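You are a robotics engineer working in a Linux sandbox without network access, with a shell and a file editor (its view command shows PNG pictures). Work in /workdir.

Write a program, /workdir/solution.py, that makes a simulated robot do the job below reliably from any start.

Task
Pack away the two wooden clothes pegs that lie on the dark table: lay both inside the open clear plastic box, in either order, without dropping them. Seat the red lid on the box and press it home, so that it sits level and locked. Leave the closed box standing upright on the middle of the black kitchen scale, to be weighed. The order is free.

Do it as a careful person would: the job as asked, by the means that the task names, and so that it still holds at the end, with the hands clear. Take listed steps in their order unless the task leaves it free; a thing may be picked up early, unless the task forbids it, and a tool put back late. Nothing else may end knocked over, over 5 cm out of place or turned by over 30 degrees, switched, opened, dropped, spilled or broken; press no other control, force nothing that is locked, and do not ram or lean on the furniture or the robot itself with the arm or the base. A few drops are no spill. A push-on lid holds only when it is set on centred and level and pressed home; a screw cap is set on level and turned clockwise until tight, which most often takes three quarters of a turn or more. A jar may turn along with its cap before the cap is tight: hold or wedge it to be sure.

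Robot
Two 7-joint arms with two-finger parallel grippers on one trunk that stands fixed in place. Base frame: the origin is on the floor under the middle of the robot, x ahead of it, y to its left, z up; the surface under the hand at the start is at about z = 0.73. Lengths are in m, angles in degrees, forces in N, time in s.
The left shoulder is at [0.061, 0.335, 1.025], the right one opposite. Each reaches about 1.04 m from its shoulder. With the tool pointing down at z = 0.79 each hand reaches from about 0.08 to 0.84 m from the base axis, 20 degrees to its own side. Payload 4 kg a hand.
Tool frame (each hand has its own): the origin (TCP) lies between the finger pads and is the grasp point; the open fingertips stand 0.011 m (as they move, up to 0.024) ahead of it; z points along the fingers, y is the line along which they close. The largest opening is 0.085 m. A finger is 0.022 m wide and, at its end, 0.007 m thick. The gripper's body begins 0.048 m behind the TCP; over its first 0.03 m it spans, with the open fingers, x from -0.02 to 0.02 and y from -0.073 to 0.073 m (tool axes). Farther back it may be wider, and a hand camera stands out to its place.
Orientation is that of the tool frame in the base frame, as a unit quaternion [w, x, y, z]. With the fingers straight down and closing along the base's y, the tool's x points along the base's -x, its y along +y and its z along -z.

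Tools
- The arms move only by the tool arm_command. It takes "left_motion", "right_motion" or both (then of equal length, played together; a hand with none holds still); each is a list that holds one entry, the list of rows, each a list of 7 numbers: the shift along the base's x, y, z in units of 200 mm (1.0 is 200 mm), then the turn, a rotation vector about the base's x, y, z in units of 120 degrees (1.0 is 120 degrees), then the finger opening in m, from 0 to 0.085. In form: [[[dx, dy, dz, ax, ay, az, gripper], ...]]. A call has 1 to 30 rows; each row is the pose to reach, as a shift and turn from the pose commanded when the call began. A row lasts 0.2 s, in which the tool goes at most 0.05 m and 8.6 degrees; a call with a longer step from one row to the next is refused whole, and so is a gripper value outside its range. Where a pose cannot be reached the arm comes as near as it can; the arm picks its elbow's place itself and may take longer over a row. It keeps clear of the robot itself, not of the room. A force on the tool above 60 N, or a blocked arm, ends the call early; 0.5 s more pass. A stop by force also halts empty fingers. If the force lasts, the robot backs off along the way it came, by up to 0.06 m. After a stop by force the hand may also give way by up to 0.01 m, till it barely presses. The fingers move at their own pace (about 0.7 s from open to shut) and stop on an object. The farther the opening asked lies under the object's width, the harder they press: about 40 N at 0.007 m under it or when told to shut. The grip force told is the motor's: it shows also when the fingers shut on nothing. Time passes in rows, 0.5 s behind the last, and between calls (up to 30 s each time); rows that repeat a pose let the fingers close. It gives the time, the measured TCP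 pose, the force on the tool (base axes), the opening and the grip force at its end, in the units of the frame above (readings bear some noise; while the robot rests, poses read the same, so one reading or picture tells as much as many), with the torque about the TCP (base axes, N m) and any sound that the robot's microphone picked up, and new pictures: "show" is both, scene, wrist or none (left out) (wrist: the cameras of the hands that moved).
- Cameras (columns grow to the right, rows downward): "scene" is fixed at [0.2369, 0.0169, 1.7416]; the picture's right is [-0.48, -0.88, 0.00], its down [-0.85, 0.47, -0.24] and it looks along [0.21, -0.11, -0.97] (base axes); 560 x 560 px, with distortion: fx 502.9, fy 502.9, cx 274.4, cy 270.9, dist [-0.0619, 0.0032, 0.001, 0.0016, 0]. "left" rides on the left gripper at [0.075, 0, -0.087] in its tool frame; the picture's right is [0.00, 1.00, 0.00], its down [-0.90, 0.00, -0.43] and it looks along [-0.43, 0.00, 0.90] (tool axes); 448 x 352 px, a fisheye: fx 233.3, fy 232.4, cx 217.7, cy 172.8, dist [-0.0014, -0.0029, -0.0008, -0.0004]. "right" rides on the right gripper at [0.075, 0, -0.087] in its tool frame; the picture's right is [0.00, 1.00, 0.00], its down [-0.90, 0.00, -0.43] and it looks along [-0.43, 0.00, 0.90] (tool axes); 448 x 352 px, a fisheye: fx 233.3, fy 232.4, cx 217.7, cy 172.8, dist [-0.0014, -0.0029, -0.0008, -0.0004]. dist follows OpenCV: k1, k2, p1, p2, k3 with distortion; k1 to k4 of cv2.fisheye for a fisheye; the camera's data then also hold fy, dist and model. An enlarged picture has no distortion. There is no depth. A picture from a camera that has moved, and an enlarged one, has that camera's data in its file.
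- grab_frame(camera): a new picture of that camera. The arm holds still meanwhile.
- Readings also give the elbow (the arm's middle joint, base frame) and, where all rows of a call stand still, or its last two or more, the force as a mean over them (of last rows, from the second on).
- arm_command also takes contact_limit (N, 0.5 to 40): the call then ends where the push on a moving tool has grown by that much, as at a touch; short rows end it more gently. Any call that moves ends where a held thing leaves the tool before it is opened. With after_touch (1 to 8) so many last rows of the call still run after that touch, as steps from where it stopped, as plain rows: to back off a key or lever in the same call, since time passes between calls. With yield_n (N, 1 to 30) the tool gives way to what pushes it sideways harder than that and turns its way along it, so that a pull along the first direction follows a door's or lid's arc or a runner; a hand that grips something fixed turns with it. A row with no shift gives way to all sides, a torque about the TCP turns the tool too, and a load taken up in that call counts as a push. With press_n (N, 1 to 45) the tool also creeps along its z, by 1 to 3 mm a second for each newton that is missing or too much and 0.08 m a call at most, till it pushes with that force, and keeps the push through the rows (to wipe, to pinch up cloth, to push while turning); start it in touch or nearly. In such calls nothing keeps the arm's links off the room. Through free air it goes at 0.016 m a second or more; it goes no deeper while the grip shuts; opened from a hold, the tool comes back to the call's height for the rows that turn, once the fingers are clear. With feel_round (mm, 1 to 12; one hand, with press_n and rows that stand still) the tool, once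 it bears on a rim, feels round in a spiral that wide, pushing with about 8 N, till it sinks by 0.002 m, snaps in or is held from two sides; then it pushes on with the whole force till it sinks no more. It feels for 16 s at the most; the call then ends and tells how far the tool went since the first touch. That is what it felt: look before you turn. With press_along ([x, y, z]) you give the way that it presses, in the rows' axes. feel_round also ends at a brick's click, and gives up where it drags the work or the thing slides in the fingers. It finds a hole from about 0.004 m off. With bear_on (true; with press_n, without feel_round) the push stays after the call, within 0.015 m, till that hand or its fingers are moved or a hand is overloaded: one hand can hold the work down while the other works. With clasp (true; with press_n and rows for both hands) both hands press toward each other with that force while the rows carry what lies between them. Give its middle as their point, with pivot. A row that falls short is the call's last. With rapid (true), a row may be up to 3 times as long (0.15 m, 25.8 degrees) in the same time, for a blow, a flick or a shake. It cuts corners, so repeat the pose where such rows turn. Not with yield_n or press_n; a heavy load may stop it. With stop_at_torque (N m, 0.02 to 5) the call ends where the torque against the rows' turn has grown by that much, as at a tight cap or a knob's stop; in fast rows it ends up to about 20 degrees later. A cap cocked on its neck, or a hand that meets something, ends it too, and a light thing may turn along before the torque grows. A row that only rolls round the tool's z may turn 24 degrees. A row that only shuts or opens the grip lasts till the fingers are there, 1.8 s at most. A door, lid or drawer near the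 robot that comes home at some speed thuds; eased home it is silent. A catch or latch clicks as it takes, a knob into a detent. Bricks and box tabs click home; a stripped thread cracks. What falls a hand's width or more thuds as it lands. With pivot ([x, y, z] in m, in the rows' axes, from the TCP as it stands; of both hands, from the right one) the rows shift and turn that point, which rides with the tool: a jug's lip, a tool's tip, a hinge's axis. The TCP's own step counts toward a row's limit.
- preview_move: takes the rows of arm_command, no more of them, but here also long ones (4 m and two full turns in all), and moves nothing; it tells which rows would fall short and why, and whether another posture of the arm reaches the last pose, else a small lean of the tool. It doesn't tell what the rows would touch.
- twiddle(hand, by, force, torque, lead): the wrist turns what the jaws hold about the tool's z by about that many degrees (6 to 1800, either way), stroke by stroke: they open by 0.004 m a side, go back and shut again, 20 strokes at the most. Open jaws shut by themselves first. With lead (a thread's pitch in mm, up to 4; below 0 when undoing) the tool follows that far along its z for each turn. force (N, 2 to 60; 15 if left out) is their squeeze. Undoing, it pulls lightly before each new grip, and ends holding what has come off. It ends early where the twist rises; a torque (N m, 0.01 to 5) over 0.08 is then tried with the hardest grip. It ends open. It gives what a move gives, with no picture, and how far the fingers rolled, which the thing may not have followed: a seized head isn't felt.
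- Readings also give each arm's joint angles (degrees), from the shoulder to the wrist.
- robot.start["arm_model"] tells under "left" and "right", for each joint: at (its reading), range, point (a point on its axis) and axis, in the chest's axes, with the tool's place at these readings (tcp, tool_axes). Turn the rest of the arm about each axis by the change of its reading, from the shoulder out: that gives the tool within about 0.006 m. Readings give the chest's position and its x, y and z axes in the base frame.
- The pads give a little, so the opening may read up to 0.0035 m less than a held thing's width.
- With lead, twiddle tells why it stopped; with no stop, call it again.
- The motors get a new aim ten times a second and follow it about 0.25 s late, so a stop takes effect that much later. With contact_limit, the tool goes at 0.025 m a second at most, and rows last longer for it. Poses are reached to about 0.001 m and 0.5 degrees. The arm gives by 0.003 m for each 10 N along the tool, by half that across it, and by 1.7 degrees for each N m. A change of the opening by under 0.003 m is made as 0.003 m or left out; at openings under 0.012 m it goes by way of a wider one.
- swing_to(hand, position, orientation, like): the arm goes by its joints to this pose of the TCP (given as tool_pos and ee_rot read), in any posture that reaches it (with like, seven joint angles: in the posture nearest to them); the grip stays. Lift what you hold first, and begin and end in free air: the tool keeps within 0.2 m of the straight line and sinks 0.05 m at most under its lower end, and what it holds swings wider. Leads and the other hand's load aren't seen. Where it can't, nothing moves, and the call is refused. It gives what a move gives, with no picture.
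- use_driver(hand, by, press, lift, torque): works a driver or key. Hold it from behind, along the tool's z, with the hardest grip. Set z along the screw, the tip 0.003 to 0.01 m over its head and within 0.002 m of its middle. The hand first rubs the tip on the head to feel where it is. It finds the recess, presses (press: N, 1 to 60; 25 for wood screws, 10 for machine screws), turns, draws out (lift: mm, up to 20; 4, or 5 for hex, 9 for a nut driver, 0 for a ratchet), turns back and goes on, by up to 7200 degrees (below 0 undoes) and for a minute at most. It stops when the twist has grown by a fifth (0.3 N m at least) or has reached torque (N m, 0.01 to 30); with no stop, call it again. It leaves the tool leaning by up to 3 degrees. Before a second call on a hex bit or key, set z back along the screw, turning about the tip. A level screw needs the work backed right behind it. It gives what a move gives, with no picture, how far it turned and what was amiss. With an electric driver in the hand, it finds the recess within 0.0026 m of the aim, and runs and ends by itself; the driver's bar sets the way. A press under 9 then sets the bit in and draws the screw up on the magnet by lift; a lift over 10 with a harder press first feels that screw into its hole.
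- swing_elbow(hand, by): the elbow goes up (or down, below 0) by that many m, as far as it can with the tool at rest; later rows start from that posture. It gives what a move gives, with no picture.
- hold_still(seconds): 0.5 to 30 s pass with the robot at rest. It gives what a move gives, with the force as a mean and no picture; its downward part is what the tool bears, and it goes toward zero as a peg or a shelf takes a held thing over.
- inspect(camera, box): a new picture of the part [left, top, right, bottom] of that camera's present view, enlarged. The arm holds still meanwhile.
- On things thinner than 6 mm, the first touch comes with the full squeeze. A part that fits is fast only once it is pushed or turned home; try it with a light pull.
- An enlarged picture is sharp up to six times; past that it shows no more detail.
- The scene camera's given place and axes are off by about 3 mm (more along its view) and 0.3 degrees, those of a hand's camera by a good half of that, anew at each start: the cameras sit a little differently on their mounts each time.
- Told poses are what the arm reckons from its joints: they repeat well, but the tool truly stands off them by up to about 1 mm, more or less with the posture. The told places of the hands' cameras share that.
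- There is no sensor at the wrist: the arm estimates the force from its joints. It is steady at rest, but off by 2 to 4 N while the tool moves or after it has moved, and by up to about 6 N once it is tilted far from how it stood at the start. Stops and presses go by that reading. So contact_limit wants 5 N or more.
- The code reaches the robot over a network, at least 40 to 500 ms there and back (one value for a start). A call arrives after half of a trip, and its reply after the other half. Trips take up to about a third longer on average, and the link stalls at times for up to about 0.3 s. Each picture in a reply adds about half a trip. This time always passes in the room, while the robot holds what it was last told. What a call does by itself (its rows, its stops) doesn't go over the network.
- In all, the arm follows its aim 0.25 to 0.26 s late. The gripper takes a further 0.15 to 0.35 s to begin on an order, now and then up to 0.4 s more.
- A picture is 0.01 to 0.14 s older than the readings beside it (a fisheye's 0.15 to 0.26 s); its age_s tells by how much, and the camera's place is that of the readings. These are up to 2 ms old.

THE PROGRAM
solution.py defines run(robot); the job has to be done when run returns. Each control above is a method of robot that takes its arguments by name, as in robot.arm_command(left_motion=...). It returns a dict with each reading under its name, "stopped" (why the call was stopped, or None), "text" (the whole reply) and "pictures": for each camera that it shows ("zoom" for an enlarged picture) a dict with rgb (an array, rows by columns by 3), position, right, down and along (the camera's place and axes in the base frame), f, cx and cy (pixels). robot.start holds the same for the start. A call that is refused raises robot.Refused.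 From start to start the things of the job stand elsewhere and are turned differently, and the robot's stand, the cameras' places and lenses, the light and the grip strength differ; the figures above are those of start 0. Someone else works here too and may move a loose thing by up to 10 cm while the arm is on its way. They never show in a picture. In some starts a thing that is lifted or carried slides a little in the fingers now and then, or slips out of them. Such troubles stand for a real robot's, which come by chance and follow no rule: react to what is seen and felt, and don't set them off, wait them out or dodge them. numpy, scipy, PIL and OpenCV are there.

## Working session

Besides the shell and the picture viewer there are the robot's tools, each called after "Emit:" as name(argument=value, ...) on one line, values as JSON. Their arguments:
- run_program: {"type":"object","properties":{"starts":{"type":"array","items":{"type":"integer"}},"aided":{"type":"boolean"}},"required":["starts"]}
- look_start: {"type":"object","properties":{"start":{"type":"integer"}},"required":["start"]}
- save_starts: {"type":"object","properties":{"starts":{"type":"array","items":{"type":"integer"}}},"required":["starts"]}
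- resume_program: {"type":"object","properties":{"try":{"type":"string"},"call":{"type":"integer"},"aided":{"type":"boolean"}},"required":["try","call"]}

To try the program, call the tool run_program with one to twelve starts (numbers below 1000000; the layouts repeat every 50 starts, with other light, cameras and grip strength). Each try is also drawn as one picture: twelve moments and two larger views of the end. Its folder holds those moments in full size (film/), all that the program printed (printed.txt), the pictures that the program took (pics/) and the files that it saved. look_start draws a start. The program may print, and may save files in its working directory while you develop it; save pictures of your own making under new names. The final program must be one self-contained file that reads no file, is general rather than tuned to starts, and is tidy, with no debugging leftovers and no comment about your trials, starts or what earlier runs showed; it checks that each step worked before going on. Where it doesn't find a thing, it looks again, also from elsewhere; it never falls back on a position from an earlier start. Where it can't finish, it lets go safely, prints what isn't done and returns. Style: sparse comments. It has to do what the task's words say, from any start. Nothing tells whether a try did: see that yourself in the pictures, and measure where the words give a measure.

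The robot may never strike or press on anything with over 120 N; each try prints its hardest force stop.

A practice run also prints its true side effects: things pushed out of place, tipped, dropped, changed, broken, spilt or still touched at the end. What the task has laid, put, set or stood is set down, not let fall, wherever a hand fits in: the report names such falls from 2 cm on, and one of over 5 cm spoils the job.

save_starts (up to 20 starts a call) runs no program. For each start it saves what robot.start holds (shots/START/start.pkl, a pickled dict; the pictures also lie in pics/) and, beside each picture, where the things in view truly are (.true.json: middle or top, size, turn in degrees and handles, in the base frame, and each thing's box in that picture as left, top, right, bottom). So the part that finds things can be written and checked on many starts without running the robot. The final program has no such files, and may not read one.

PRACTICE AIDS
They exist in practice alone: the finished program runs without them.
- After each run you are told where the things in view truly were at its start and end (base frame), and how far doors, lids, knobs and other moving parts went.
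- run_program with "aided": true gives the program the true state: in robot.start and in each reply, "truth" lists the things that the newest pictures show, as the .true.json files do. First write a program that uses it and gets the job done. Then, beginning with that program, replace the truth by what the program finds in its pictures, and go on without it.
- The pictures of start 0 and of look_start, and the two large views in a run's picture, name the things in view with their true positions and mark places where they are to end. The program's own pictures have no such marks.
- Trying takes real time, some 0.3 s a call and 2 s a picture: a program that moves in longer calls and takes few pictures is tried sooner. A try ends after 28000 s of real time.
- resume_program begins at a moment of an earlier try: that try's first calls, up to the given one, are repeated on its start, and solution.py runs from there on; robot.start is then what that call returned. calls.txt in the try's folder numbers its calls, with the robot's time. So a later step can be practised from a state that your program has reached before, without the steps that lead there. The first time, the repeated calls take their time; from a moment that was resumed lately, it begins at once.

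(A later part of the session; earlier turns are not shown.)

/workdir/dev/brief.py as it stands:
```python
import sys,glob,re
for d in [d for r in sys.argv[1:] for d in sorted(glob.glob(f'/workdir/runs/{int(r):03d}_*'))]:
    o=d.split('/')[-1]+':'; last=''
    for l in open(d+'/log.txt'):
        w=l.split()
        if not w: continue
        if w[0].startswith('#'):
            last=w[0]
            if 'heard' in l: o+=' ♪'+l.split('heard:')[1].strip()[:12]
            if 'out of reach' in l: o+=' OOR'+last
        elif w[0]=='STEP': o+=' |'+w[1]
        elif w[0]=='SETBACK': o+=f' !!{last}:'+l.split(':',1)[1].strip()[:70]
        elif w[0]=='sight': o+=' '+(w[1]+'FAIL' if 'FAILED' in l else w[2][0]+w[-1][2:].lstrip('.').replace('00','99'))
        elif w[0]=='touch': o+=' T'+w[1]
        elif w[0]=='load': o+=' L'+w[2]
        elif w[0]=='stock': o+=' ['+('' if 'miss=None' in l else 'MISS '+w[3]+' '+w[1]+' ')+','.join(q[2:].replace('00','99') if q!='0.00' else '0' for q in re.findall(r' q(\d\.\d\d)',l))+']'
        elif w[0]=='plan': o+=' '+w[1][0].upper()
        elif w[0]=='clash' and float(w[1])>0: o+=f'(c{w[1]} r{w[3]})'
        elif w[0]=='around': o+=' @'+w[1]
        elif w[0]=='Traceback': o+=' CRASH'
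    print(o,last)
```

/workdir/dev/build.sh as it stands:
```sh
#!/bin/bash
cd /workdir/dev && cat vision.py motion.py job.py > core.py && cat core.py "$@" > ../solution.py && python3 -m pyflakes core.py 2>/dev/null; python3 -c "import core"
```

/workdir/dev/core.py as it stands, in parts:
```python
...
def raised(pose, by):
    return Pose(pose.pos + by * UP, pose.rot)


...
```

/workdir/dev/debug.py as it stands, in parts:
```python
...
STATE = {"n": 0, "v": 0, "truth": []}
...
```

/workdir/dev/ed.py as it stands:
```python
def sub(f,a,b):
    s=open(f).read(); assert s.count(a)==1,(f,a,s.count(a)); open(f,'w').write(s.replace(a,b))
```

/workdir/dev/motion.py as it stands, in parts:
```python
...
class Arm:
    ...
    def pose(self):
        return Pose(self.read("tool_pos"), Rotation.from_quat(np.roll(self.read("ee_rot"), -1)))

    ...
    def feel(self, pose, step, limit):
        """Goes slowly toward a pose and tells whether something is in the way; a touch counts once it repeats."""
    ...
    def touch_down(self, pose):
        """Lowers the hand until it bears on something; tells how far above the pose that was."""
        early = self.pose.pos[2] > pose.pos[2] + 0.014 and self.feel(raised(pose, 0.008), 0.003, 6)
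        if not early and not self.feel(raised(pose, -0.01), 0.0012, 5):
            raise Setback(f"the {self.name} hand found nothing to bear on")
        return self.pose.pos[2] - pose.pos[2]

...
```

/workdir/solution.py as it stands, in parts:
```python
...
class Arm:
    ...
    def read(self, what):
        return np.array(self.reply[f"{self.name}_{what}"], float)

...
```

```bash
cd /workdir/dev && python3 - <<'E'
from ed import sub
sub('motion.py','''        early = self.pose.pos[2] > pose.pos[2] + 0.014 and self.feel(raised(pose, 0.008), 0.003, 6)
        if not early and not self.feel(raised(pose, -0.01), 0.0012, 5):
            raise''','''        touched = self.pose.pos[2] > pose.pos[2] + 0.014 and self.feel(raised(pose, 0.008), 0.003, 6)
        touched = touched or self.feel(raised(pose, -0.01), 0.0012, 5)
        # The force reading is rough, so an early touch has to stand up to a firmer push.
        if self.pose.pos[2] > pose.pos[2] + 0.002:
            touched = self.feel(raised(pose, -0.01), 0.0012, 7.5)
        if not touched:
            raise''')
E
cat > short.py <<'E'


# ---- dev only: the first look at two pegs comes out short
_bl = box_load
def box_load(v, b):
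    load, side = _bl(v, b)
    if load > 1.4 and STATE.setdefault("short", 0) < 2:
        STATE["short"] += 1; load = 1.0
    return load, side
E
./build.sh debug.py short.py
```

```text
(no output)
```

Emit:
run_program(starts=[86,106,95,109,80,108,122,83], aided=true)

```text
start 86: the program ran to its end; ended at 319 s after 180 calls; force stops 0; side effects: none; picture: runs/039_start86/film.png
truly, at the start (base frame, m): clothes peg middle [0.73, 0.045, 0.735], turned 45.0 degrees; kit box middle [0.366, -0.29, 0.76], turned -49.0 degrees; clothes peg middle [0.566, -0.124, 0.735], turned 53.0 degrees; kitchen scale pan top [0.403, -0.02, 0.748], turned -90.0 degrees; white spray button middle [0.612, -0.505, 0.839], slid to -0.0 (shut 0.0, open 0.005); white spray head middle [0.612, -0.505, 0.807], turned 70.0 degrees; white-topped spray bottle middle [0.612, -0.505, 0.777], turned 70.0 degrees; pink spray button middle [0.682, -0.532, 0.837], slid to -0.0 (shut 0.0, open 0.005); pink spray head middle [0.682, -0.532, 0.805], turned -140.0 degrees; purple spray button middle [0.739, -0.523, 0.837], slid to -0.0 (shut 0.0, open 0.005); blue spray button middle [0.505, 0.3, 0.837], slid to -0.0 (shut 0.0, open 0.005); pink-topped spray bottle middle [0.682, -0.532, 0.776], turned -140.0 degrees; purple spray head middle [0.739, -0.523, 0.805], turned -30.0 degrees; blue spray head middle [0.505, 0.3, 0.805], turned 0.0 degrees; green spray button middle [0.615, 0.32, 0.839], slid to -0.0 (shut 0.0, open 0.005); green spray head middle [0.615, 0.32, 0.807], turned -120.0 degrees
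truly, at the end (base frame, m): clothes peg middle [0.423, -0.019, 0.757], turned -132.0 degrees; kit box middle [0.403, -0.02, 0.778], turned 180.0 degrees; clothes peg middle [0.386, -0.019, 0.757], turned 48.0 degrees; kitchen scale pan top [0.403, -0.02, 0.748], turned -90.0 degrees; blue spray button middle [0.505, 0.3, 0.837], slid to -0.0 (shut 0.0, open 0.005); white spray button middle [0.612, -0.505, 0.839], slid to -0.0 (shut 0.0, open 0.005); blue spray head middle [0.505, 0.3, 0.805], turned 0.0 degrees; white spray head middle [0.612, -0.505, 0.807], turned 70.0 degrees; blue-topped spray bottle middle [0.505, 0.3, 0.776], turned 0.0 degrees; green spray button middle [0.615, 0.32, 0.839], slid to -0.0 (shut 0.0, open 0.005); white-topped spray bottle middle [0.612, -0.505, 0.777], turned 70.0 degrees; green spray head middle [0.615, 0.32, 0.807], turned -120.0 degrees; dip tube of the white head middle [0.612, -0.501, 0.756], turned to -0.1 degrees (shut -32.0, open 32.0); pink spray button middle [0.682, -0.532, 0.837], slid to -0.0 (shut 0.0, open 0.005); pink spray head middle [0.682, -0.532, 0.805], turned -140.0 degrees; sponge middle [0.64, 0.47, 0.746]
truly, parts that move: white spray button slides from 0 (shut) to 5 (open) mm: -0 at the start, -0 to -0 on the way, -0 at the end; pink spray button slides from 0 (shut) to 5 (open) mm: -0 at the start, -0 to -0 on the way, -0 at the end; purple spray button slides from 0 (shut) to 5 (open) mm: -0 at the start, -0 to -0 on the way, -0 at the end; blue spray button slides from 0 (shut) to 5 (open) mm: -0 at the start, -0 to -0 on the way, -0 at the end; green spray button slides from 0 (shut) to 5 (open) mm: -0 at the start, -0 to -0 on the way, -0 at the end; kitchen scale tare button slides from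 0 (shut) to 2 (open) mm: -0 at the start, -0 to -0 on the way, -0 at the end; dip tube of the white head turns from -32 (shut) to 32 (open) degrees: -0.1 at the start, -0.1 to -0.1 on the way, -0.1 at the end; dip tube of the blue head turns from -32 (shut) to 32 (open) degrees: -0.1 at the start, -0.1 to -0.1 on the way, -0.1 at the end
Done.

start 106: the program ran to its end; ended at 381 s after 177 calls; force stops 0; side effects: none; picture: runs/039_start106/film.png
truly, at the start (base frame, m): clothes peg middle [0.506, -0.044, 0.735], turned 176.0 degrees; kit box middle [0.646, -0.085, 0.76], turned -2.0 degrees; clothes peg middle [0.696, 0.007, 0.735], turned -149.0 degrees; kitchen scale pan top [0.428, 0.08, 0.748], turned -90.0 degrees; blue spray button middle [0.53, 0.4, 0.837], slid to -0.0 (shut 0.0, open 0.005); blue spray head middle [0.53, 0.4, 0.805], turned 0.0 degrees; white spray button middle [0.612, -0.405, 0.839], slid to -0.0 (shut 0.0, open 0.005); white spray head middle [0.612, -0.405, 0.807], turned 70.0 degrees; green spray button middle [0.64, 0.42, 0.839], slid to -0.0 (shut 0.0, open 0.005); blue-topped spray bottle middle [0.53, 0.4, 0.776], turned 0.0 degrees; kitchen scale middle [0.41, 0.08, 0.739], turned -90.0 degrees; green spray head middle [0.64, 0.42, 0.807], turned -120.0 degrees; lid middle [0.36, 0.28, 0.738], turned 180.0 degrees; white-topped spray bottle middle [0.612, -0.405, 0.777], turned 70.0 degrees; pink spray button middle [0.682, -0.432, 0.837], slid to -0.0 (shut 0.0, open 0.005); dip tube of the white head middle [0.612, -0.401, 0.756], turned to -0.1 degrees (shut -32.0, open 32.0)
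truly, at the end (base frame, m): clothes peg middle [0.41, 0.082, 0.757], turned -132.0 degrees; kit box middle [0.427, 0.08, 0.778], turned 0.0 degrees; clothes peg middle [0.445, 0.08, 0.757], turned -132.0 degrees; kitchen scale pan top [0.428, 0.08, 0.748], turned -90.0 degrees; blue spray button middle [0.53, 0.4, 0.837], slid to -0.0 (shut 0.0, open 0.005); blue spray head middle [0.53, 0.4, 0.805], turned 0.0 degrees; white spray button middle [0.612, -0.405, 0.839], slid to -0.0 (shut 0.0, open 0.005); white spray head middle [0.612, -0.405, 0.807], turned 70.0 degrees; blue-topped spray bottle middle [0.53, 0.4, 0.776], turned 0.0 degrees; green spray button middle [0.64, 0.42, 0.839], slid to -0.0 (shut 0.0, open 0.005); green spray head middle [0.64, 0.42, 0.807], turned -120.0 degrees; white-topped spray bottle middle [0.612, -0.405, 0.777], turned 70.0 degrees; dip tube of the white head middle [0.612, -0.401, 0.756], turned to -0.1 degrees (shut -32.0, open 32.0); pink spray head middle [0.682, -0.432, 0.805], turned -140.0 degrees; green-topped spray bottle middle [0.64, 0.42, 0.777], turned -120.0 degrees; dip tube of the green head middle [0.639, 0.416, 0.756], turned to -0.1 degrees (shut -32.0, open 32.0)
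truly, parts that move: blue spray button slides from 0 (shut) to 5 (open) mm: -0 at the start, -0 to -0 on the way, -0 at the end; white spray button slides from 0 (shut) to 5 (open) mm: -0 at the start, -0 to -0 on the way, -0 at the end; green spray button slides from 0 (shut) to 5 (open) mm: -0 at the start, -0 to -0 on the way, -0 at the end; pink spray button slides from 0 (shut) to 5 (open) mm: -0 at the start, -0 to -0 on the way, -0 at the end; dip tube of the white head turns from -32 (shut) to 32 (open) degrees: -0.1 at the start, -0.1 to -0.1 on the way, -0.1 at the end; purple spray button slides from 0 (shut) to 5 (open) mm: -0 at the start, -0 to -0 on the way, -0 at the end; kitchen scale tare button slides from 0 (shut) to 2 (open) mm: -0 at the start, -0 to -0 on the way, -0 at the end; dip tube of the green head turns from -32 (shut) to 32 (open) degrees: -0.1 at the start, -0.1 to -0.1 on the way, -0.1 at the end
Done.

start 95: the program ran to its end; ended at 307 s after 176 calls; force stops 0; side effects: none; picture: runs/039_start95/film.png
truly, at the start (base frame, m): clothes peg middle [0.703, 0.092, 0.735], turned 146.0 degrees; kit box middle [0.504, -0.166, 0.76], turned -112.0 degrees; clothes peg middle [0.795, -0.233, 0.735], turned 136.0 degrees; kitchen scale pan top [0.399, 0.08, 0.748], turned -90.0 degrees; blue spray button middle [0.501, 0.4, 0.837], slid to -0.0 (shut 0.0, open 0.005); white spray button middle [0.562, -0.405, 0.839], slid to -0.0 (shut 0.0, open 0.005); blue spray head middle [0.501, 0.4, 0.805], turned 0.0 degrees; white spray head middle [0.562, -0.405, 0.807], turned 70.0 degrees; green spray button middle [0.611, 0.42, 0.839], slid to -0.0 (shut 0.0, open 0.005); green spray head middle [0.611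, 0.42, 0.807], turned -120.0 degrees; pink spray button middle [0.632, -0.432, 0.837], slid to -0.0 (shut 0.0, open 0.005); blue-topped spray bottle middle [0.501, 0.4, 0.776], turned 0.0 degrees; pink spray head middle [0.632, -0.432, 0.805], turned -140.0 degrees; kitchen scale middle [0.381, 0.08, 0.739], turned -90.0 degrees; white-topped spray bottle middle [0.562, -0.405, 0.777], turned 70.0 degrees; dip tube of the white head middle [0.562, -0.401, 0.756], turned to -0.1 degrees (shut -32.0, open 32.0)
truly, at the end (base frame, m): clothes peg middle [0.383, 0.081, 0.757], turned -132.0 degrees; kit box middle [0.399, 0.08, 0.778], turned 180.0 degrees; clothes peg middle [0.416, 0.078, 0.757], turned -133.0 degrees; kitchen scale pan top [0.399, 0.08, 0.748], turned -90.0 degrees; blue spray button middle [0.501, 0.4, 0.837], slid to -0.0 (shut 0.0, open 0.005); blue spray head middle [0.501, 0.4, 0.805], turned 0.0 degrees; white spray button middle [0.562, -0.405, 0.839], slid to -0.0 (shut 0.0, open 0.005); white spray head middle [0.562, -0.405, 0.807], turned 70.0 degrees; blue-topped spray bottle middle [0.501, 0.4, 0.776], turned 0.0 degrees; green spray button middle [0.611, 0.42, 0.839], slid to -0.0 (shut 0.0, open 0.005); pink spray button middle [0.632, -0.432, 0.837], slid to -0.0 (shut 0.0, open 0.005); white-topped spray bottle middle [0.562, -0.405, 0.777], turned 70.0 degrees; green spray head middle [0.611, 0.42, 0.807], turned -120.0 degrees; pink spray head middle [0.632, -0.432, 0.805], turned -140.0 degrees; sponge middle [0.59, 0.57, 0.746]; green-topped spray bottle middle [0.611, 0.42, 0.777], turned -120.0 degrees
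truly, parts that move: blue spray button slides from 0 (shut) to 5 (open) mm: -0 at the start, -0 to -0 on the way, -0 at the end; white spray button slides from 0 (shut) to 5 (open) mm: -0 at the start, -0 to -0 on the way, -0 at the end; green spray button slides from 0 (shut) to 5 (open) mm: -0 at the start, -0 to -0 on the way, -0 at the end; pink spray button slides from 0 (shut) to 5 (open) mm: -0 at the start, -0 to -0 on the way, -0 at the end; dip tube of the white head turns from -32 (shut) to 32 (open) degrees: -0.1 at the start, -0.1 to -0.1 on the way, -0.1 at the end; purple spray button slides from 0 (shut) to 5 (open) mm: -0 at the start, -0 to -0 on the way, -0 at the end; kitchen scale tare button slides from 0 (shut) to 2 (open) mm: -0 at the start, -0 to -0 on the way, -0 at the end; dip tube of the green head turns from -32 (shut) to 32 (open) degrees: -0.1 at the start, -0.1 to -0.1 on the way, -0.1 at the end
Done.

start 109: the program ran to its end; ended at 417 s after 218 calls; force stops 0; side effects: none; picture: runs/039_start109/film.png
truly, at the start (base frame, m): clothes peg middle [0.811, -0.082, 0.735], turned 63.0 degrees; kit box middle [0.496, -0.239, 0.76], turned 77.0 degrees; clothes peg middle [0.647, -0.091, 0.735], turned -155.0 degrees; kitchen scale pan top [0.457, -0.02, 0.748], turned -90.0 degrees; white spray button middle [0.612, -0.505, 0.839], slid to -0.0 (shut 0.0, open 0.005); white spray head middle [0.612, -0.505, 0.807], turned 70.0 degrees; pink spray button middle [0.682, -0.532, 0.837], slid to -0.0 (shut 0.0, open 0.005); pink spray head middle [0.682, -0.532, 0.805], turned -140.0 degrees; white-topped spray bottle middle [0.612, -0.505, 0.777], turned 70.0 degrees; dip tube of the white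 head middle [0.612, -0.501, 0.756], turned to -0.1 degrees (shut -32.0, open 32.0); purple spray button middle [0.739, -0.523, 0.837], slid to -0.0 (shut 0.0, open 0.005); purple spray head middle [0.739, -0.523, 0.805], turned -30.0 degrees; blue spray button middle [0.559, 0.3, 0.837], slid to -0.0 (shut 0.0, open 0.005); pink-topped spray bottle middle [0.682, -0.532, 0.776], turned -140.0 degrees; blue spray head middle [0.559, 0.3, 0.805], turned 0.0 degrees; kitchen scale middle [0.439, -0.02, 0.739], turned -90.0 degrees
truly, at the end (base frame, m): clothes peg middle [0.438, -0.018, 0.757], turned 47.0 degrees; kit box middle [0.457, -0.019, 0.778], turned -1.0 degrees; clothes peg middle [0.475, -0.018, 0.757], turned -133.0 degrees; kitchen scale pan top [0.457, -0.02, 0.748], turned -90.0 degrees; white spray button middle [0.612, -0.505, 0.839], slid to -0.0 (shut 0.0, open 0.005); white spray head middle [0.612, -0.505, 0.807], turned 70.0 degrees; blue spray button middle [0.559, 0.3, 0.837], slid to -0.0 (shut 0.0, open 0.005); blue spray head middle [0.559, 0.3, 0.805], turned 0.0 degrees; white-topped spray bottle middle [0.612, -0.505, 0.777], turned 70.0 degrees; dip tube of the white head middle [0.612, -0.501, 0.756], turned to -0.1 degrees (shut -32.0, open 32.0); blue-topped spray bottle middle [0.559, 0.3, 0.776], turned 0.0 degrees; pink spray head middle [0.682, -0.532, 0.805], turned -140.0 degrees; sponge middle [0.64, 0.47, 0.746]; green spray button middle [0.669, 0.32, 0.839], slid to -0.0 (shut 0.0, open 0.005); green spray head middle [0.669, 0.32, 0.807], turned -120.0 degrees; pink-topped spray bottle middle [0.682, -0.532, 0.776], turned -140.0 degrees
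truly, parts that move: white spray button slides from 0 (shut) to 5 (open) mm: -0 at the start, -0 to -0 on the way, -0 at the end; pink spray button slides from 0 (shut) to 5 (open) mm: -0 at the start, -0 to -0 on the way, -0 at the end; dip tube of the white head turns from -32 (shut) to 32 (open) degrees: -0.1 at the start, -0.1 to -0.1 on the way, -0.1 at the end; purple spray button slides from 0 (shut) to 5 (open) mm: -0 at the start, -0 to -0 on the way, -0 at the end; blue spray button slides from 0 (shut) to 5 (open) mm: -0 at the start, -0 to -0 on the way, -0 at the end; flip lid of the solution bottle turns from 0 (shut) to 150 (open) degrees: -0 at the start, -0 to -0 on the way, -0 at the end; green spray button slides from 0 (shut) to 5 (open) mm: -0 at the start, -0 to -0 on the way, -0 at the end; kitchen scale tare button slides from 0 (shut) to 2 (open) mm: -0 at the start, -0 to -0 on the way, -0 at the end
Setback: a thing is not where it was
Done.

start 80: the program ran to its end; ended at 325 s after 177 calls; force stops 0; side effects: none; picture: runs/039_start80/film.png
truly, at the start (base frame, m): clothes peg middle [0.71, -0.185, 0.735], turned -22.0 degrees; kit box middle [0.454, -0.378, 0.76], turned 67.0 degrees; clothes peg middle [0.777, -0.363, 0.735], turned -24.0 degrees; kitchen scale pan top [0.562, -0.02, 0.748], turned -90.0 degrees; kitchen scale tare button middle [0.458, -0.075, 0.749], slid to -0.0 (shut 0.0, open 0.002); white spray button middle [0.612, -0.505, 0.839], slid to -0.0 (shut 0.0, open 0.005); white spray head middle [0.612, -0.505, 0.807], turned 70.0 degrees; kitchen scale middle [0.544, -0.02, 0.739], turned -90.0 degrees; pink spray button middle [0.682, -0.532, 0.837], slid to -0.0 (shut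 0.0, open 0.005); lid middle [0.36, 0.18, 0.738], turned 180.0 degrees; white-topped spray bottle middle [0.612, -0.505, 0.777], turned 70.0 degrees; pink spray head middle [0.682, -0.532, 0.805], turned -140.0 degrees; purple spray button middle [0.739, -0.523, 0.837], slid to -0.0 (shut 0.0, open 0.005); purple spray head middle [0.739, -0.523, 0.805], turned -30.0 degrees; pink-topped spray bottle middle [0.682, -0.532, 0.776], turned -140.0 degrees; purple-topped spray bottle middle [0.739, -0.523, 0.776], turned -30.0 degrees
truly, at the end (base frame, m): clothes peg middle [0.543, -0.017, 0.757], turned 48.0 degrees; kit box middle [0.562, -0.02, 0.778], turned -2.0 degrees; clothes peg middle [0.578, -0.022, 0.757], turned 46.0 degrees; kitchen scale pan top [0.562, -0.02, 0.748], turned -90.0 degrees; white spray button middle [0.612, -0.505, 0.839], slid to -0.0 (shut 0.0, open 0.005); white spray head middle [0.612, -0.505, 0.807], turned 70.0 degrees; white-topped spray bottle middle [0.612, -0.505, 0.777], turned 70.0 degrees; dip tube of the white head middle [0.612, -0.501, 0.756], turned to -0.1 degrees (shut -32.0, open 32.0); pink spray button middle [0.682, -0.532, 0.837], slid to -0.0 (shut 0.0, open 0.005); pink spray head middle [0.682, -0.532, 0.805], turned -140.0 degrees; sponge middle [0.64, 0.47, 0.746]; blue spray button middle [0.664, 0.3, 0.837], slid to -0.0 (shut 0.0, open 0.005); blue spray head middle [0.664, 0.3, 0.805], turned 0.0 degrees; pink-topped spray bottle middle [0.682, -0.532, 0.776], turned -140.0 degrees
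truly, parts that move: kitchen scale tare button slides from 0 (shut) to 2 (open) mm: -0 at the start, -0 to -0 on the way, -0 at the end; white spray button slides from 0 (shut) to 5 (open) mm: -0 at the start, -0 to -0 on the way, -0 at the end; pink spray button slides from 0 (shut) to 5 (open) mm: -0 at the start, -0 to -0 on the way, -0 at the end; purple spray button slides from 0 (shut) to 5 (open) mm: -0 at the start, -0 to -0 on the way, -0 at the end; blue spray button slides from 0 (shut) to 5 (open) mm: -0 at the start, -0 to -0 on the way, -0 at the end; green spray button slides from 0 (shut) to 5 (open) mm: -0 at the start, -0 to -0 on the way, -0 at the end; dip tube of the white head turns from -32 (shut) to 32 (open) degrees: -0.1 at the start, -0.1 to -0.1 on the way, -0.1 at the end; dip tube of the green head turns from -32 (shut) to 32 (open) degrees: -0.1 at the start, -0.1 to -0.1 on the way, -0.1 at the end
Done.

start 108: the program ran to its end; ended at 320 s after 175 calls; force stops 0; side effects: none; picture: runs/039_start108/film.png
truly, at the start (base frame, m): clothes peg middle [0.645, -0.195, 0.735], turned 93.0 degrees; kit box middle [0.525, -0.181, 0.76], turned 48.0 degrees; clothes peg middle [0.766, -0.183, 0.735], turned -29.0 degrees; kitchen scale pan top [0.552, 0.03, 0.748], turned -90.0 degrees; white spray button middle [0.612, -0.455, 0.839], slid to -0.0 (shut 0.0, open 0.005); kitchen scale tare button middle [0.448, -0.025, 0.749], slid to -0.0 (shut 0.0, open 0.002); kitchen scale middle [0.534, 0.03, 0.739], turned -90.0 degrees; white spray head middle [0.612, -0.455, 0.807], turned 70.0 degrees; lid middle [0.36, 0.23, 0.738], turned 180.0 degrees; white-topped spray bottle middle [0.612, -0.455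, 0.777], turned 70.0 degrees; pink spray button middle [0.682, -0.482, 0.837], slid to -0.0 (shut 0.0, open 0.005); dip tube of the white head middle [0.612, -0.451, 0.756], turned to -0.1 degrees (shut -32.0, open 32.0); pink spray head middle [0.682, -0.482, 0.805], turned -140.0 degrees; blue spray button middle [0.654, 0.35, 0.837], slid to -0.0 (shut 0.0, open 0.005); purple spray button middle [0.739, -0.473, 0.837], slid to -0.0 (shut 0.0, open 0.005); blue spray head middle [0.654, 0.35, 0.805], turned 0.0 degrees
truly, at the end (base frame, m): clothes peg middle [0.535, 0.03, 0.757], turned 47.0 degrees; kit box middle [0.553, 0.032, 0.778], turned -1.0 degrees; clothes peg middle [0.57, 0.029, 0.757], turned 47.0 degrees; kitchen scale pan top [0.552, 0.03, 0.748], turned -90.0 degrees; white spray button middle [0.612, -0.455, 0.839], slid to -0.0 (shut 0.0, open 0.005); white spray head middle [0.612, -0.455, 0.807], turned 70.0 degrees; white-topped spray bottle middle [0.612, -0.455, 0.777], turned 70.0 degrees; dip tube of the white head middle [0.612, -0.451, 0.756], turned to -0.1 degrees (shut -32.0, open 32.0); pink spray button middle [0.682, -0.482, 0.837], slid to -0.0 (shut 0.0, open 0.005); blue spray button middle [0.654, 0.35, 0.837], slid to -0.0 (shut 0.0, open 0.005); pink spray head middle [0.682, -0.482, 0.805], turned -140.0 degrees; blue spray head middle [0.654, 0.35, 0.805], turned 0.0 degrees; sponge middle [0.64, 0.52, 0.746]; pink-topped spray bottle middle [0.682, -0.482, 0.776], turned -140.0 degrees; blue-topped spray bottle middle [0.654, 0.35, 0.776], turned 0.0 degrees; dip tube of the pink head middle [0.685, -0.48, 0.756], turned to -0.1 degrees (shut -32.0, open 32.0)
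truly, parts that move: white spray button slides from 0 (shut) to 5 (open) mm: -0 at the start, -0 to -0 on the way, -0 at the end; kitchen scale tare button slides from 0 (shut) to 2 (open) mm: -0 at the start, -0 to -0 on the way, -0 at the end; pink spray button slides from 0 (shut) to 5 (open) mm: -0 at the start, -0 to -0 on the way, -0 at the end; dip tube of the white head turns from -32 (shut) to 32 (open) degrees: -0.1 at the start, -0.1 to -0.1 on the way, -0.1 at the end; blue spray button slides from 0 (shut) to 5 (open) mm: -0 at the start, -0 to -0 on the way, -0 at the end; purple spray button slides from 0 (shut) to 5 (open) mm: -0 at the start, -0 to -0 on the way, -0 at the end; green spray button slides from 0 (shut) to 5 (open) mm: -0 at the start, -0 to -0 on the way, -0 at the end; dip tube of the green head turns from -32 (shut) to 32 (open) degrees: -0.1 at the start, -0.1 to -0.1 on the way, -0.1 at the end
Done.

start 122: the program ran to its end; ended at 391 s after 200 calls; force stops 0; side effects: none; picture: runs/039_start122/film.png
truly, at the start (base frame, m): clothes peg middle [0.771, -0.228, 0.735], turned 113.0 degrees; kit box middle [0.411, -0.3, 0.76], turned 149.0 degrees; clothes peg middle [0.807, -0.097, 0.735], turned -5.0 degrees; kitchen scale pan top [0.461, 0.03, 0.748], turned -90.0 degrees; kitchen scale middle [0.443, 0.03, 0.739], turned -90.0 degrees; white spray button middle [0.612, -0.455, 0.839], slid to -0.0 (shut 0.0, open 0.005); kitchen scale tare button middle [0.357, -0.025, 0.749], slid to -0.0 (shut 0.0, open 0.002); white spray head middle [0.612, -0.455, 0.807], turned 70.0 degrees; pink spray button middle [0.682, -0.482, 0.837], slid to -0.0 (shut 0.0, open 0.005); lid middle [0.36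, 0.23, 0.738], turned 180.0 degrees; white-topped spray bottle middle [0.612, -0.455, 0.777], turned 70.0 degrees; pink spray head middle [0.682, -0.482, 0.805], turned -140.0 degrees; dip tube of the white head middle [0.612, -0.451, 0.756], turned to -0.1 degrees (shut -32.0, open 32.0); blue spray button middle [0.563, 0.35, 0.837], slid to -0.0 (shut 0.0, open 0.005); blue spray head middle [0.563, 0.35, 0.805], turned 0.0 degrees; purple spray button middle [0.739, -0.473, 0.837], slid to -0.0 (shut 0.0, open 0.005)
truly, at the end (base frame, m): clothes peg middle [0.442, 0.034, 0.757], turned -137.0 degrees; kit box middle [0.461, 0.03, 0.778], turned 179.0 degrees; clothes peg middle [0.481, 0.03, 0.757], turned 47.0 degrees; kitchen scale pan top [0.461, 0.03, 0.748], turned -90.0 degrees; white spray button middle [0.612, -0.455, 0.839], slid to -0.0 (shut 0.0, open 0.005); blue spray button middle [0.563, 0.35, 0.837], slid to -0.0 (shut 0.0, open 0.005); white spray head middle [0.612, -0.455, 0.807], turned 70.0 degrees; blue spray head middle [0.563, 0.35, 0.805], turned 0.0 degrees; white-topped spray bottle middle [0.612, -0.455, 0.777], turned 70.0 degrees; blue-topped spray bottle middle [0.563, 0.35, 0.776], turned 0.0 degrees; dip tube of the white head middle [0.612, -0.451, 0.756], turned to -0.1 degrees (shut -32.0, open 32.0); pink spray button middle [0.682, -0.482, 0.837], slid to -0.0 (shut 0.0, open 0.005); pink spray head middle [0.682, -0.482, 0.805], turned -140.0 degrees; green spray button middle [0.673, 0.37, 0.839], slid to -0.0 (shut 0.0, open 0.005); green spray head middle [0.673, 0.37, 0.807], turned -120.0 degrees; sponge middle [0.64, 0.52, 0.746]
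truly, parts that move: white spray button slides from 0 (shut) to 5 (open) mm: -0 at the start, -0 to -0 on the way, -0 at the end; kitchen scale tare button slides from 0 (shut) to 2 (open) mm: -0 at the start, -0 to -0 on the way, -0 at the end; pink spray button slides from 0 (shut) to 5 (open) mm: -0 at the start, -0 to -0 on the way, -0 at the end; dip tube of the white head turns from -32 (shut) to 32 (open) degrees: -0.1 at the start, -0.1 to -0.1 on the way, -0.1 at the end; blue spray button slides from 0 (shut) to 5 (open) mm: -0 at the start, -0 to -0 on the way, -0 at the end; purple spray button slides from 0 (shut) to 5 (open) mm: -0 at the start, -0 to -0 on the way, -0 at the end; green spray button slides from 0 (shut) to 5 (open) mm: -0 at the start, -0 to -0 on the way, -0 at the end; dip tube of the green head turns from -32 (shut) to 32 (open) degrees: -0.1 at the start, -0.1 to -0.1 on the way, -0.1 at the end
Done.

start 83: the program ran to its end; ended at 439 s after 220 calls; force stops 0; side effects: none; picture: runs/039_start83/film.png
truly, at the start (base frame, m): clothes peg middle [0.745, -0.01, 0.735], turned -29.0 degrees; kit box middle [0.498, -0.174, 0.76], turned 133.0 degrees; clothes peg middle [0.677, -0.137, 0.735], turned 162.0 degrees; kitchen scale pan top [0.547, 0.03, 0.748], turned -90.0 degrees; white spray button middle [0.612, -0.455, 0.839], slid to -0.0 (shut 0.0, open 0.005); kitchen scale middle [0.529, 0.03, 0.739], turned -90.0 degrees; white spray head middle [0.612, -0.455, 0.807], turned 70.0 degrees; blue spray button middle [0.649, 0.35, 0.837], slid to -0.0 (shut 0.0, open 0.005); blue spray head middle [0.649, 0.35, 0.805], turned 0.0 degrees; kitchen scale tare button middle [0.443, -0.025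, 0.749], slid to -0.0 (shut 0.0, open 0.002); white-topped spray bottle middle [0.612, -0.455, 0.777], turned 70.0 degrees; dip tube of the white head middle [0.612, -0.451, 0.756], turned to -0.1 degrees (shut -32.0, open 32.0); lid middle [0.36, 0.23, 0.738], turned 180.0 degrees; pink spray button middle [0.682, -0.482, 0.837], slid to -0.0 (shut 0.0, open 0.005); pink spray head middle [0.682, -0.482, 0.805], turned -140.0 degrees; blue-topped spray bottle middle [0.649, 0.35, 0.776], turned 0.0 degrees
truly, at the end (base frame, m): clothes peg middle [0.531, 0.033, 0.757], turned 49.0 degrees; kit box middle [0.549, 0.032, 0.778], turned -179.0 degrees; clothes peg middle [0.569, 0.034, 0.757], turned -131.0 degrees; kitchen scale pan top [0.547, 0.03, 0.748], turned -90.0 degrees; white spray button middle [0.612, -0.455, 0.839], slid to -0.0 (shut 0.0, open 0.005); white spray head middle [0.612, -0.455, 0.807], turned 70.0 degrees; white-topped spray bottle middle [0.612, -0.455, 0.777], turned 70.0 degrees; dip tube of the white head middle [0.612, -0.451, 0.756], turned to -0.1 degrees (shut -32.0, open 32.0); blue spray button middle [0.649, 0.35, 0.837], slid to -0.0 (shut 0.0, open 0.005); pink spray head middle [0.682, -0.482, 0.805], turned -140.0 degrees; blue spray head middle [0.649, 0.35, 0.805], turned 0.0 degrees; sponge middle [0.64, 0.52, 0.746]; pink-topped spray bottle middle [0.682, -0.482, 0.776], turned -140.0 degrees; blue-topped spray bottle middle [0.649, 0.35, 0.776], turned 0.0 degrees; dip tube of the pink head middle [0.685, -0.48, 0.756], turned to -0.1 degrees (shut -32.0, open 32.0)
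truly, parts that move: white spray button slides from 0 (shut) to 5 (open) mm: -0 at the start, -0 to -0 on the way, -0 at the end; blue spray button slides from 0 (shut) to 5 (open) mm: -0 at the start, -0 to -0 on the way, -0 at the end; kitchen scale tare button slides from 0 (shut) to 2 (open) mm: -0 at the start, -0 to -0 on the way, -0 at the end; dip tube of the white head turns from -32 (shut) to 32 (open) degrees: -0.1 at the start, -0.1 to -0.1 on the way, -0.1 at the end; pink spray button slides from 0 (shut) to 5 (open) mm: -0 at the start, -0 to -0 on the way, -0 at the end; purple spray button slides from 0 (shut) to 5 (open) mm: -0 at the start, -0 to -0 on the way, -0 at the end; dip tube of the pink head turns from -32 (shut) to 32 (open) degrees: -0.1 at the start, -0.1 to -0.1 on the way, -0.1 at the end; green spray button slides from 0 (shut) to 5 (open) mm: -0 at the start, -0 to -0 on the way, -0 at the end
Setback: a thing is not where it was
Done.
```

```bash
cd /workdir/dev && python3 brief.py 39 | head -80; ./build.sh; cd ..; grep -n -i -E "dev only|pickle|log\(|debug|truth|open\(" solution.py; wc -l solution.py; python3 -c "import ast;ast.parse(open('/workdir/solution.py').read())"
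```

```text
039_start106: [77,90,99,94,92] |calibrate s82 s76 s78 s81 [74,92,98,93,93] |place_box @v8 R b90 b94 b96 b71 T-0.2 [73,84,99,93,92] |pack_peg @v16 L p97 p96 p94 b99 T-1.0 b99 L1.15 [74,85,99,93] |pack_peg @v25 R p98 p85 p80 b88 T3.2 b95 L2.11 b92 L2.15 b91 L2.10 [71,84,99] |seat_lid @v36 L(c1.62 r0.012) l99 l99 T0.0 l99 l82 b92 l83 l82 T0.4 [69,99] |press_lid l99 l96 T0.0 ♪snap [71,99] |None #176
039_start108: [69,99,99,91,86] |calibrate s86 s81 s81 s83 [71,99,99,89,85] |place_box @v8 R b99 b94 b99 b72 T-0.3 [65,63,99,87,83] |pack_peg @v16 R p98 p97 p96 b99 T-1.1 b93 L0.96 [66,64,99,84] |pack_peg @v25 R p97 p97 p93 b93 T6.4 b94 L1.90 b87 L1.97 b92 L1.84 [63,64,99] |seat_lid @v36 L(c1.78 r0.012) l99 l99 T0.4 l99 l82 b93 l82 l83 T0.3 [57,99] |press_lid l99 l97 T0.7 ♪snap [58,99] |None #174
039_start109: [84,99,99,97,96] |calibrate s86 s80 s73 s83 [84,98,99,97,95] |place_box @v8 R b99 b99 b99 b75 T-0.1 [77,92,99,97,95] |pack_peg @v16 R p97 p95 p94 R T-0.1 [77,93,99,95,95] |pack_peg @v23 R p98 v25FAIL !!#89:a thing is not where it was [77,93,99,95,94] |pack_peg @v29 R p94 p98 p95 b99 T-1.0 b94 L0.97 [76,92,99,94] |pack_peg @v38 R p97 p97 p97 b89 T2.0 b93 L1.96 b91 L1.96 b91 L1.96 [80,93,99] |seat_lid @v49 L(c2.45 r0.011) l99 l99 T1.5 l99 l82 b86 l82 l81 T1.1 [70,99] |press_lid l99 l96 T0.3 ♪snap [69,99] |None #217
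039_start122: [79,93,97,88,87] |calibrate s90 s81 s79 s84 [83,92,97,87,87] |place_box @v8 R b96 b99 b99 b72 T0.1 [84,84,97,88,85] |pack_peg @v16 R p93 p92 p92 b98 T6.2 b91 L1.07 [86,84,95,85] |pack_peg @v25 R p89 p95 p95 R T0.1 [84,85,97,91] |pack_peg @v32 R p95 p91 p87 b90 T-1.5 b97 L2.05 b90 L2.02 b93 L1.99 [86,86,97] |seat_lid @v43 L(c1.78 r0.012) l99 l99 T0.0 l99 l82 b90 l82 l82 T-0.3 [73,99] |press_lid l99 l96 T-0.0 ♪snap [71,99] |None #199
039_start80: [94,99,99,87,84] |calibrate s84 s82 s81 s79 [94,99,99,87,85] |place_box @v8 R b99 b99 b99 b69 T0.5 [88,91,99,86,84] |pack_peg @v16 R p97 p94 p87 b99 T-1.3 b93 L0.97 [87,91,99,85] |pack_peg @v25 R p95 p97 p94 b90 T-0.6 b93 L1.98 b95 L2.07 b89 L1.88 [91,96,99] |seat_lid @v36 R(c1.78 r0.012) l99 l99 T0.3 l99 l85 b90 l85 l83 T0.1 [72,99] |press_lid l99 l99 T0.5 ♪snap [72,99] |None #176
039_start83: [91,99,99,92,91] |calibrate s86 s79 s80 s82 [92,99,99,91,89] |place_box @v8 R b99 v10FAIL !!#34:a thing is not where it was [90,99,99,92,91] |place_box @v14 R b99 b98 b95 b71 T-0.0 [86,83,99,92,92] |pack_peg @v22 L p99 p99 p97 L T0.3 [83,84,99,92,89] |pack_peg @v29 L p96 p99 p95 b99 T-0.2 b99 L0.99 [80,83,99,90] |pack_peg @v38 R p92 p73 p81 b92 T-0.7 b90 L2.01 b94 L2.01 b89 L1.92 [83,85,99] |seat_lid @v49 L(c1.78 r0.012) l99 l99 T-0.1 l99 l82 b90 l82 l82 T0.8 [67,99] |press_lid l99 l96 T-0.4 ♪snap [73,99] |None #219
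039_start86: [84,89,99,86,82] |calibrate s84 s80 s74 s80 [83,89,99,86,81] |place_box @v8 R(c24.52 r-0.006) b96 b95 b92 b72 T0.8 [80,95,99,83,80] |pack_peg @v16 R p97 p98 p85 b99 T-0.6 b91 L1.05 [81,95,99,80] |pack_peg @v25 L p97 p96 p96 b94 T-0.6 b97 L1.96 b99 L2.12 b97 L2.14 [83,95,99] |seat_lid @v36 L(c1.89 r0.012) l99 l99 T0.1 l99 l82 b92 l82 l83 T-0.4 [77,99] |press_lid l99 l97 T0.1 ♪snap [73,99] |None #179
039_start95: [80,99,99,84,79] |calibrate s89 s83 s75 s83 [83,99,99,85,77] |place_box @v8 R b99 b98 b96 b75 T0.7 [80,99,99,85,77] |pack_peg @v16 L p85 p90 p64 b98 T-1.6 b98 L1.00 [81,99,99,75] |pack_peg @v25 R p97 p95 p94 b90 T5.4 b96 L2.16 b82 L2.16 b96 L2.16 [76,99,99] |seat_lid @v36 L(c1.78 r0.012) l99 l99 T0.1 l99 l82 b92 l82 l82 T-0.4 [67,98] |press_lid l99 l99 T-0.2 ♪snap [68,99] |None #175
1055 solution.py
```

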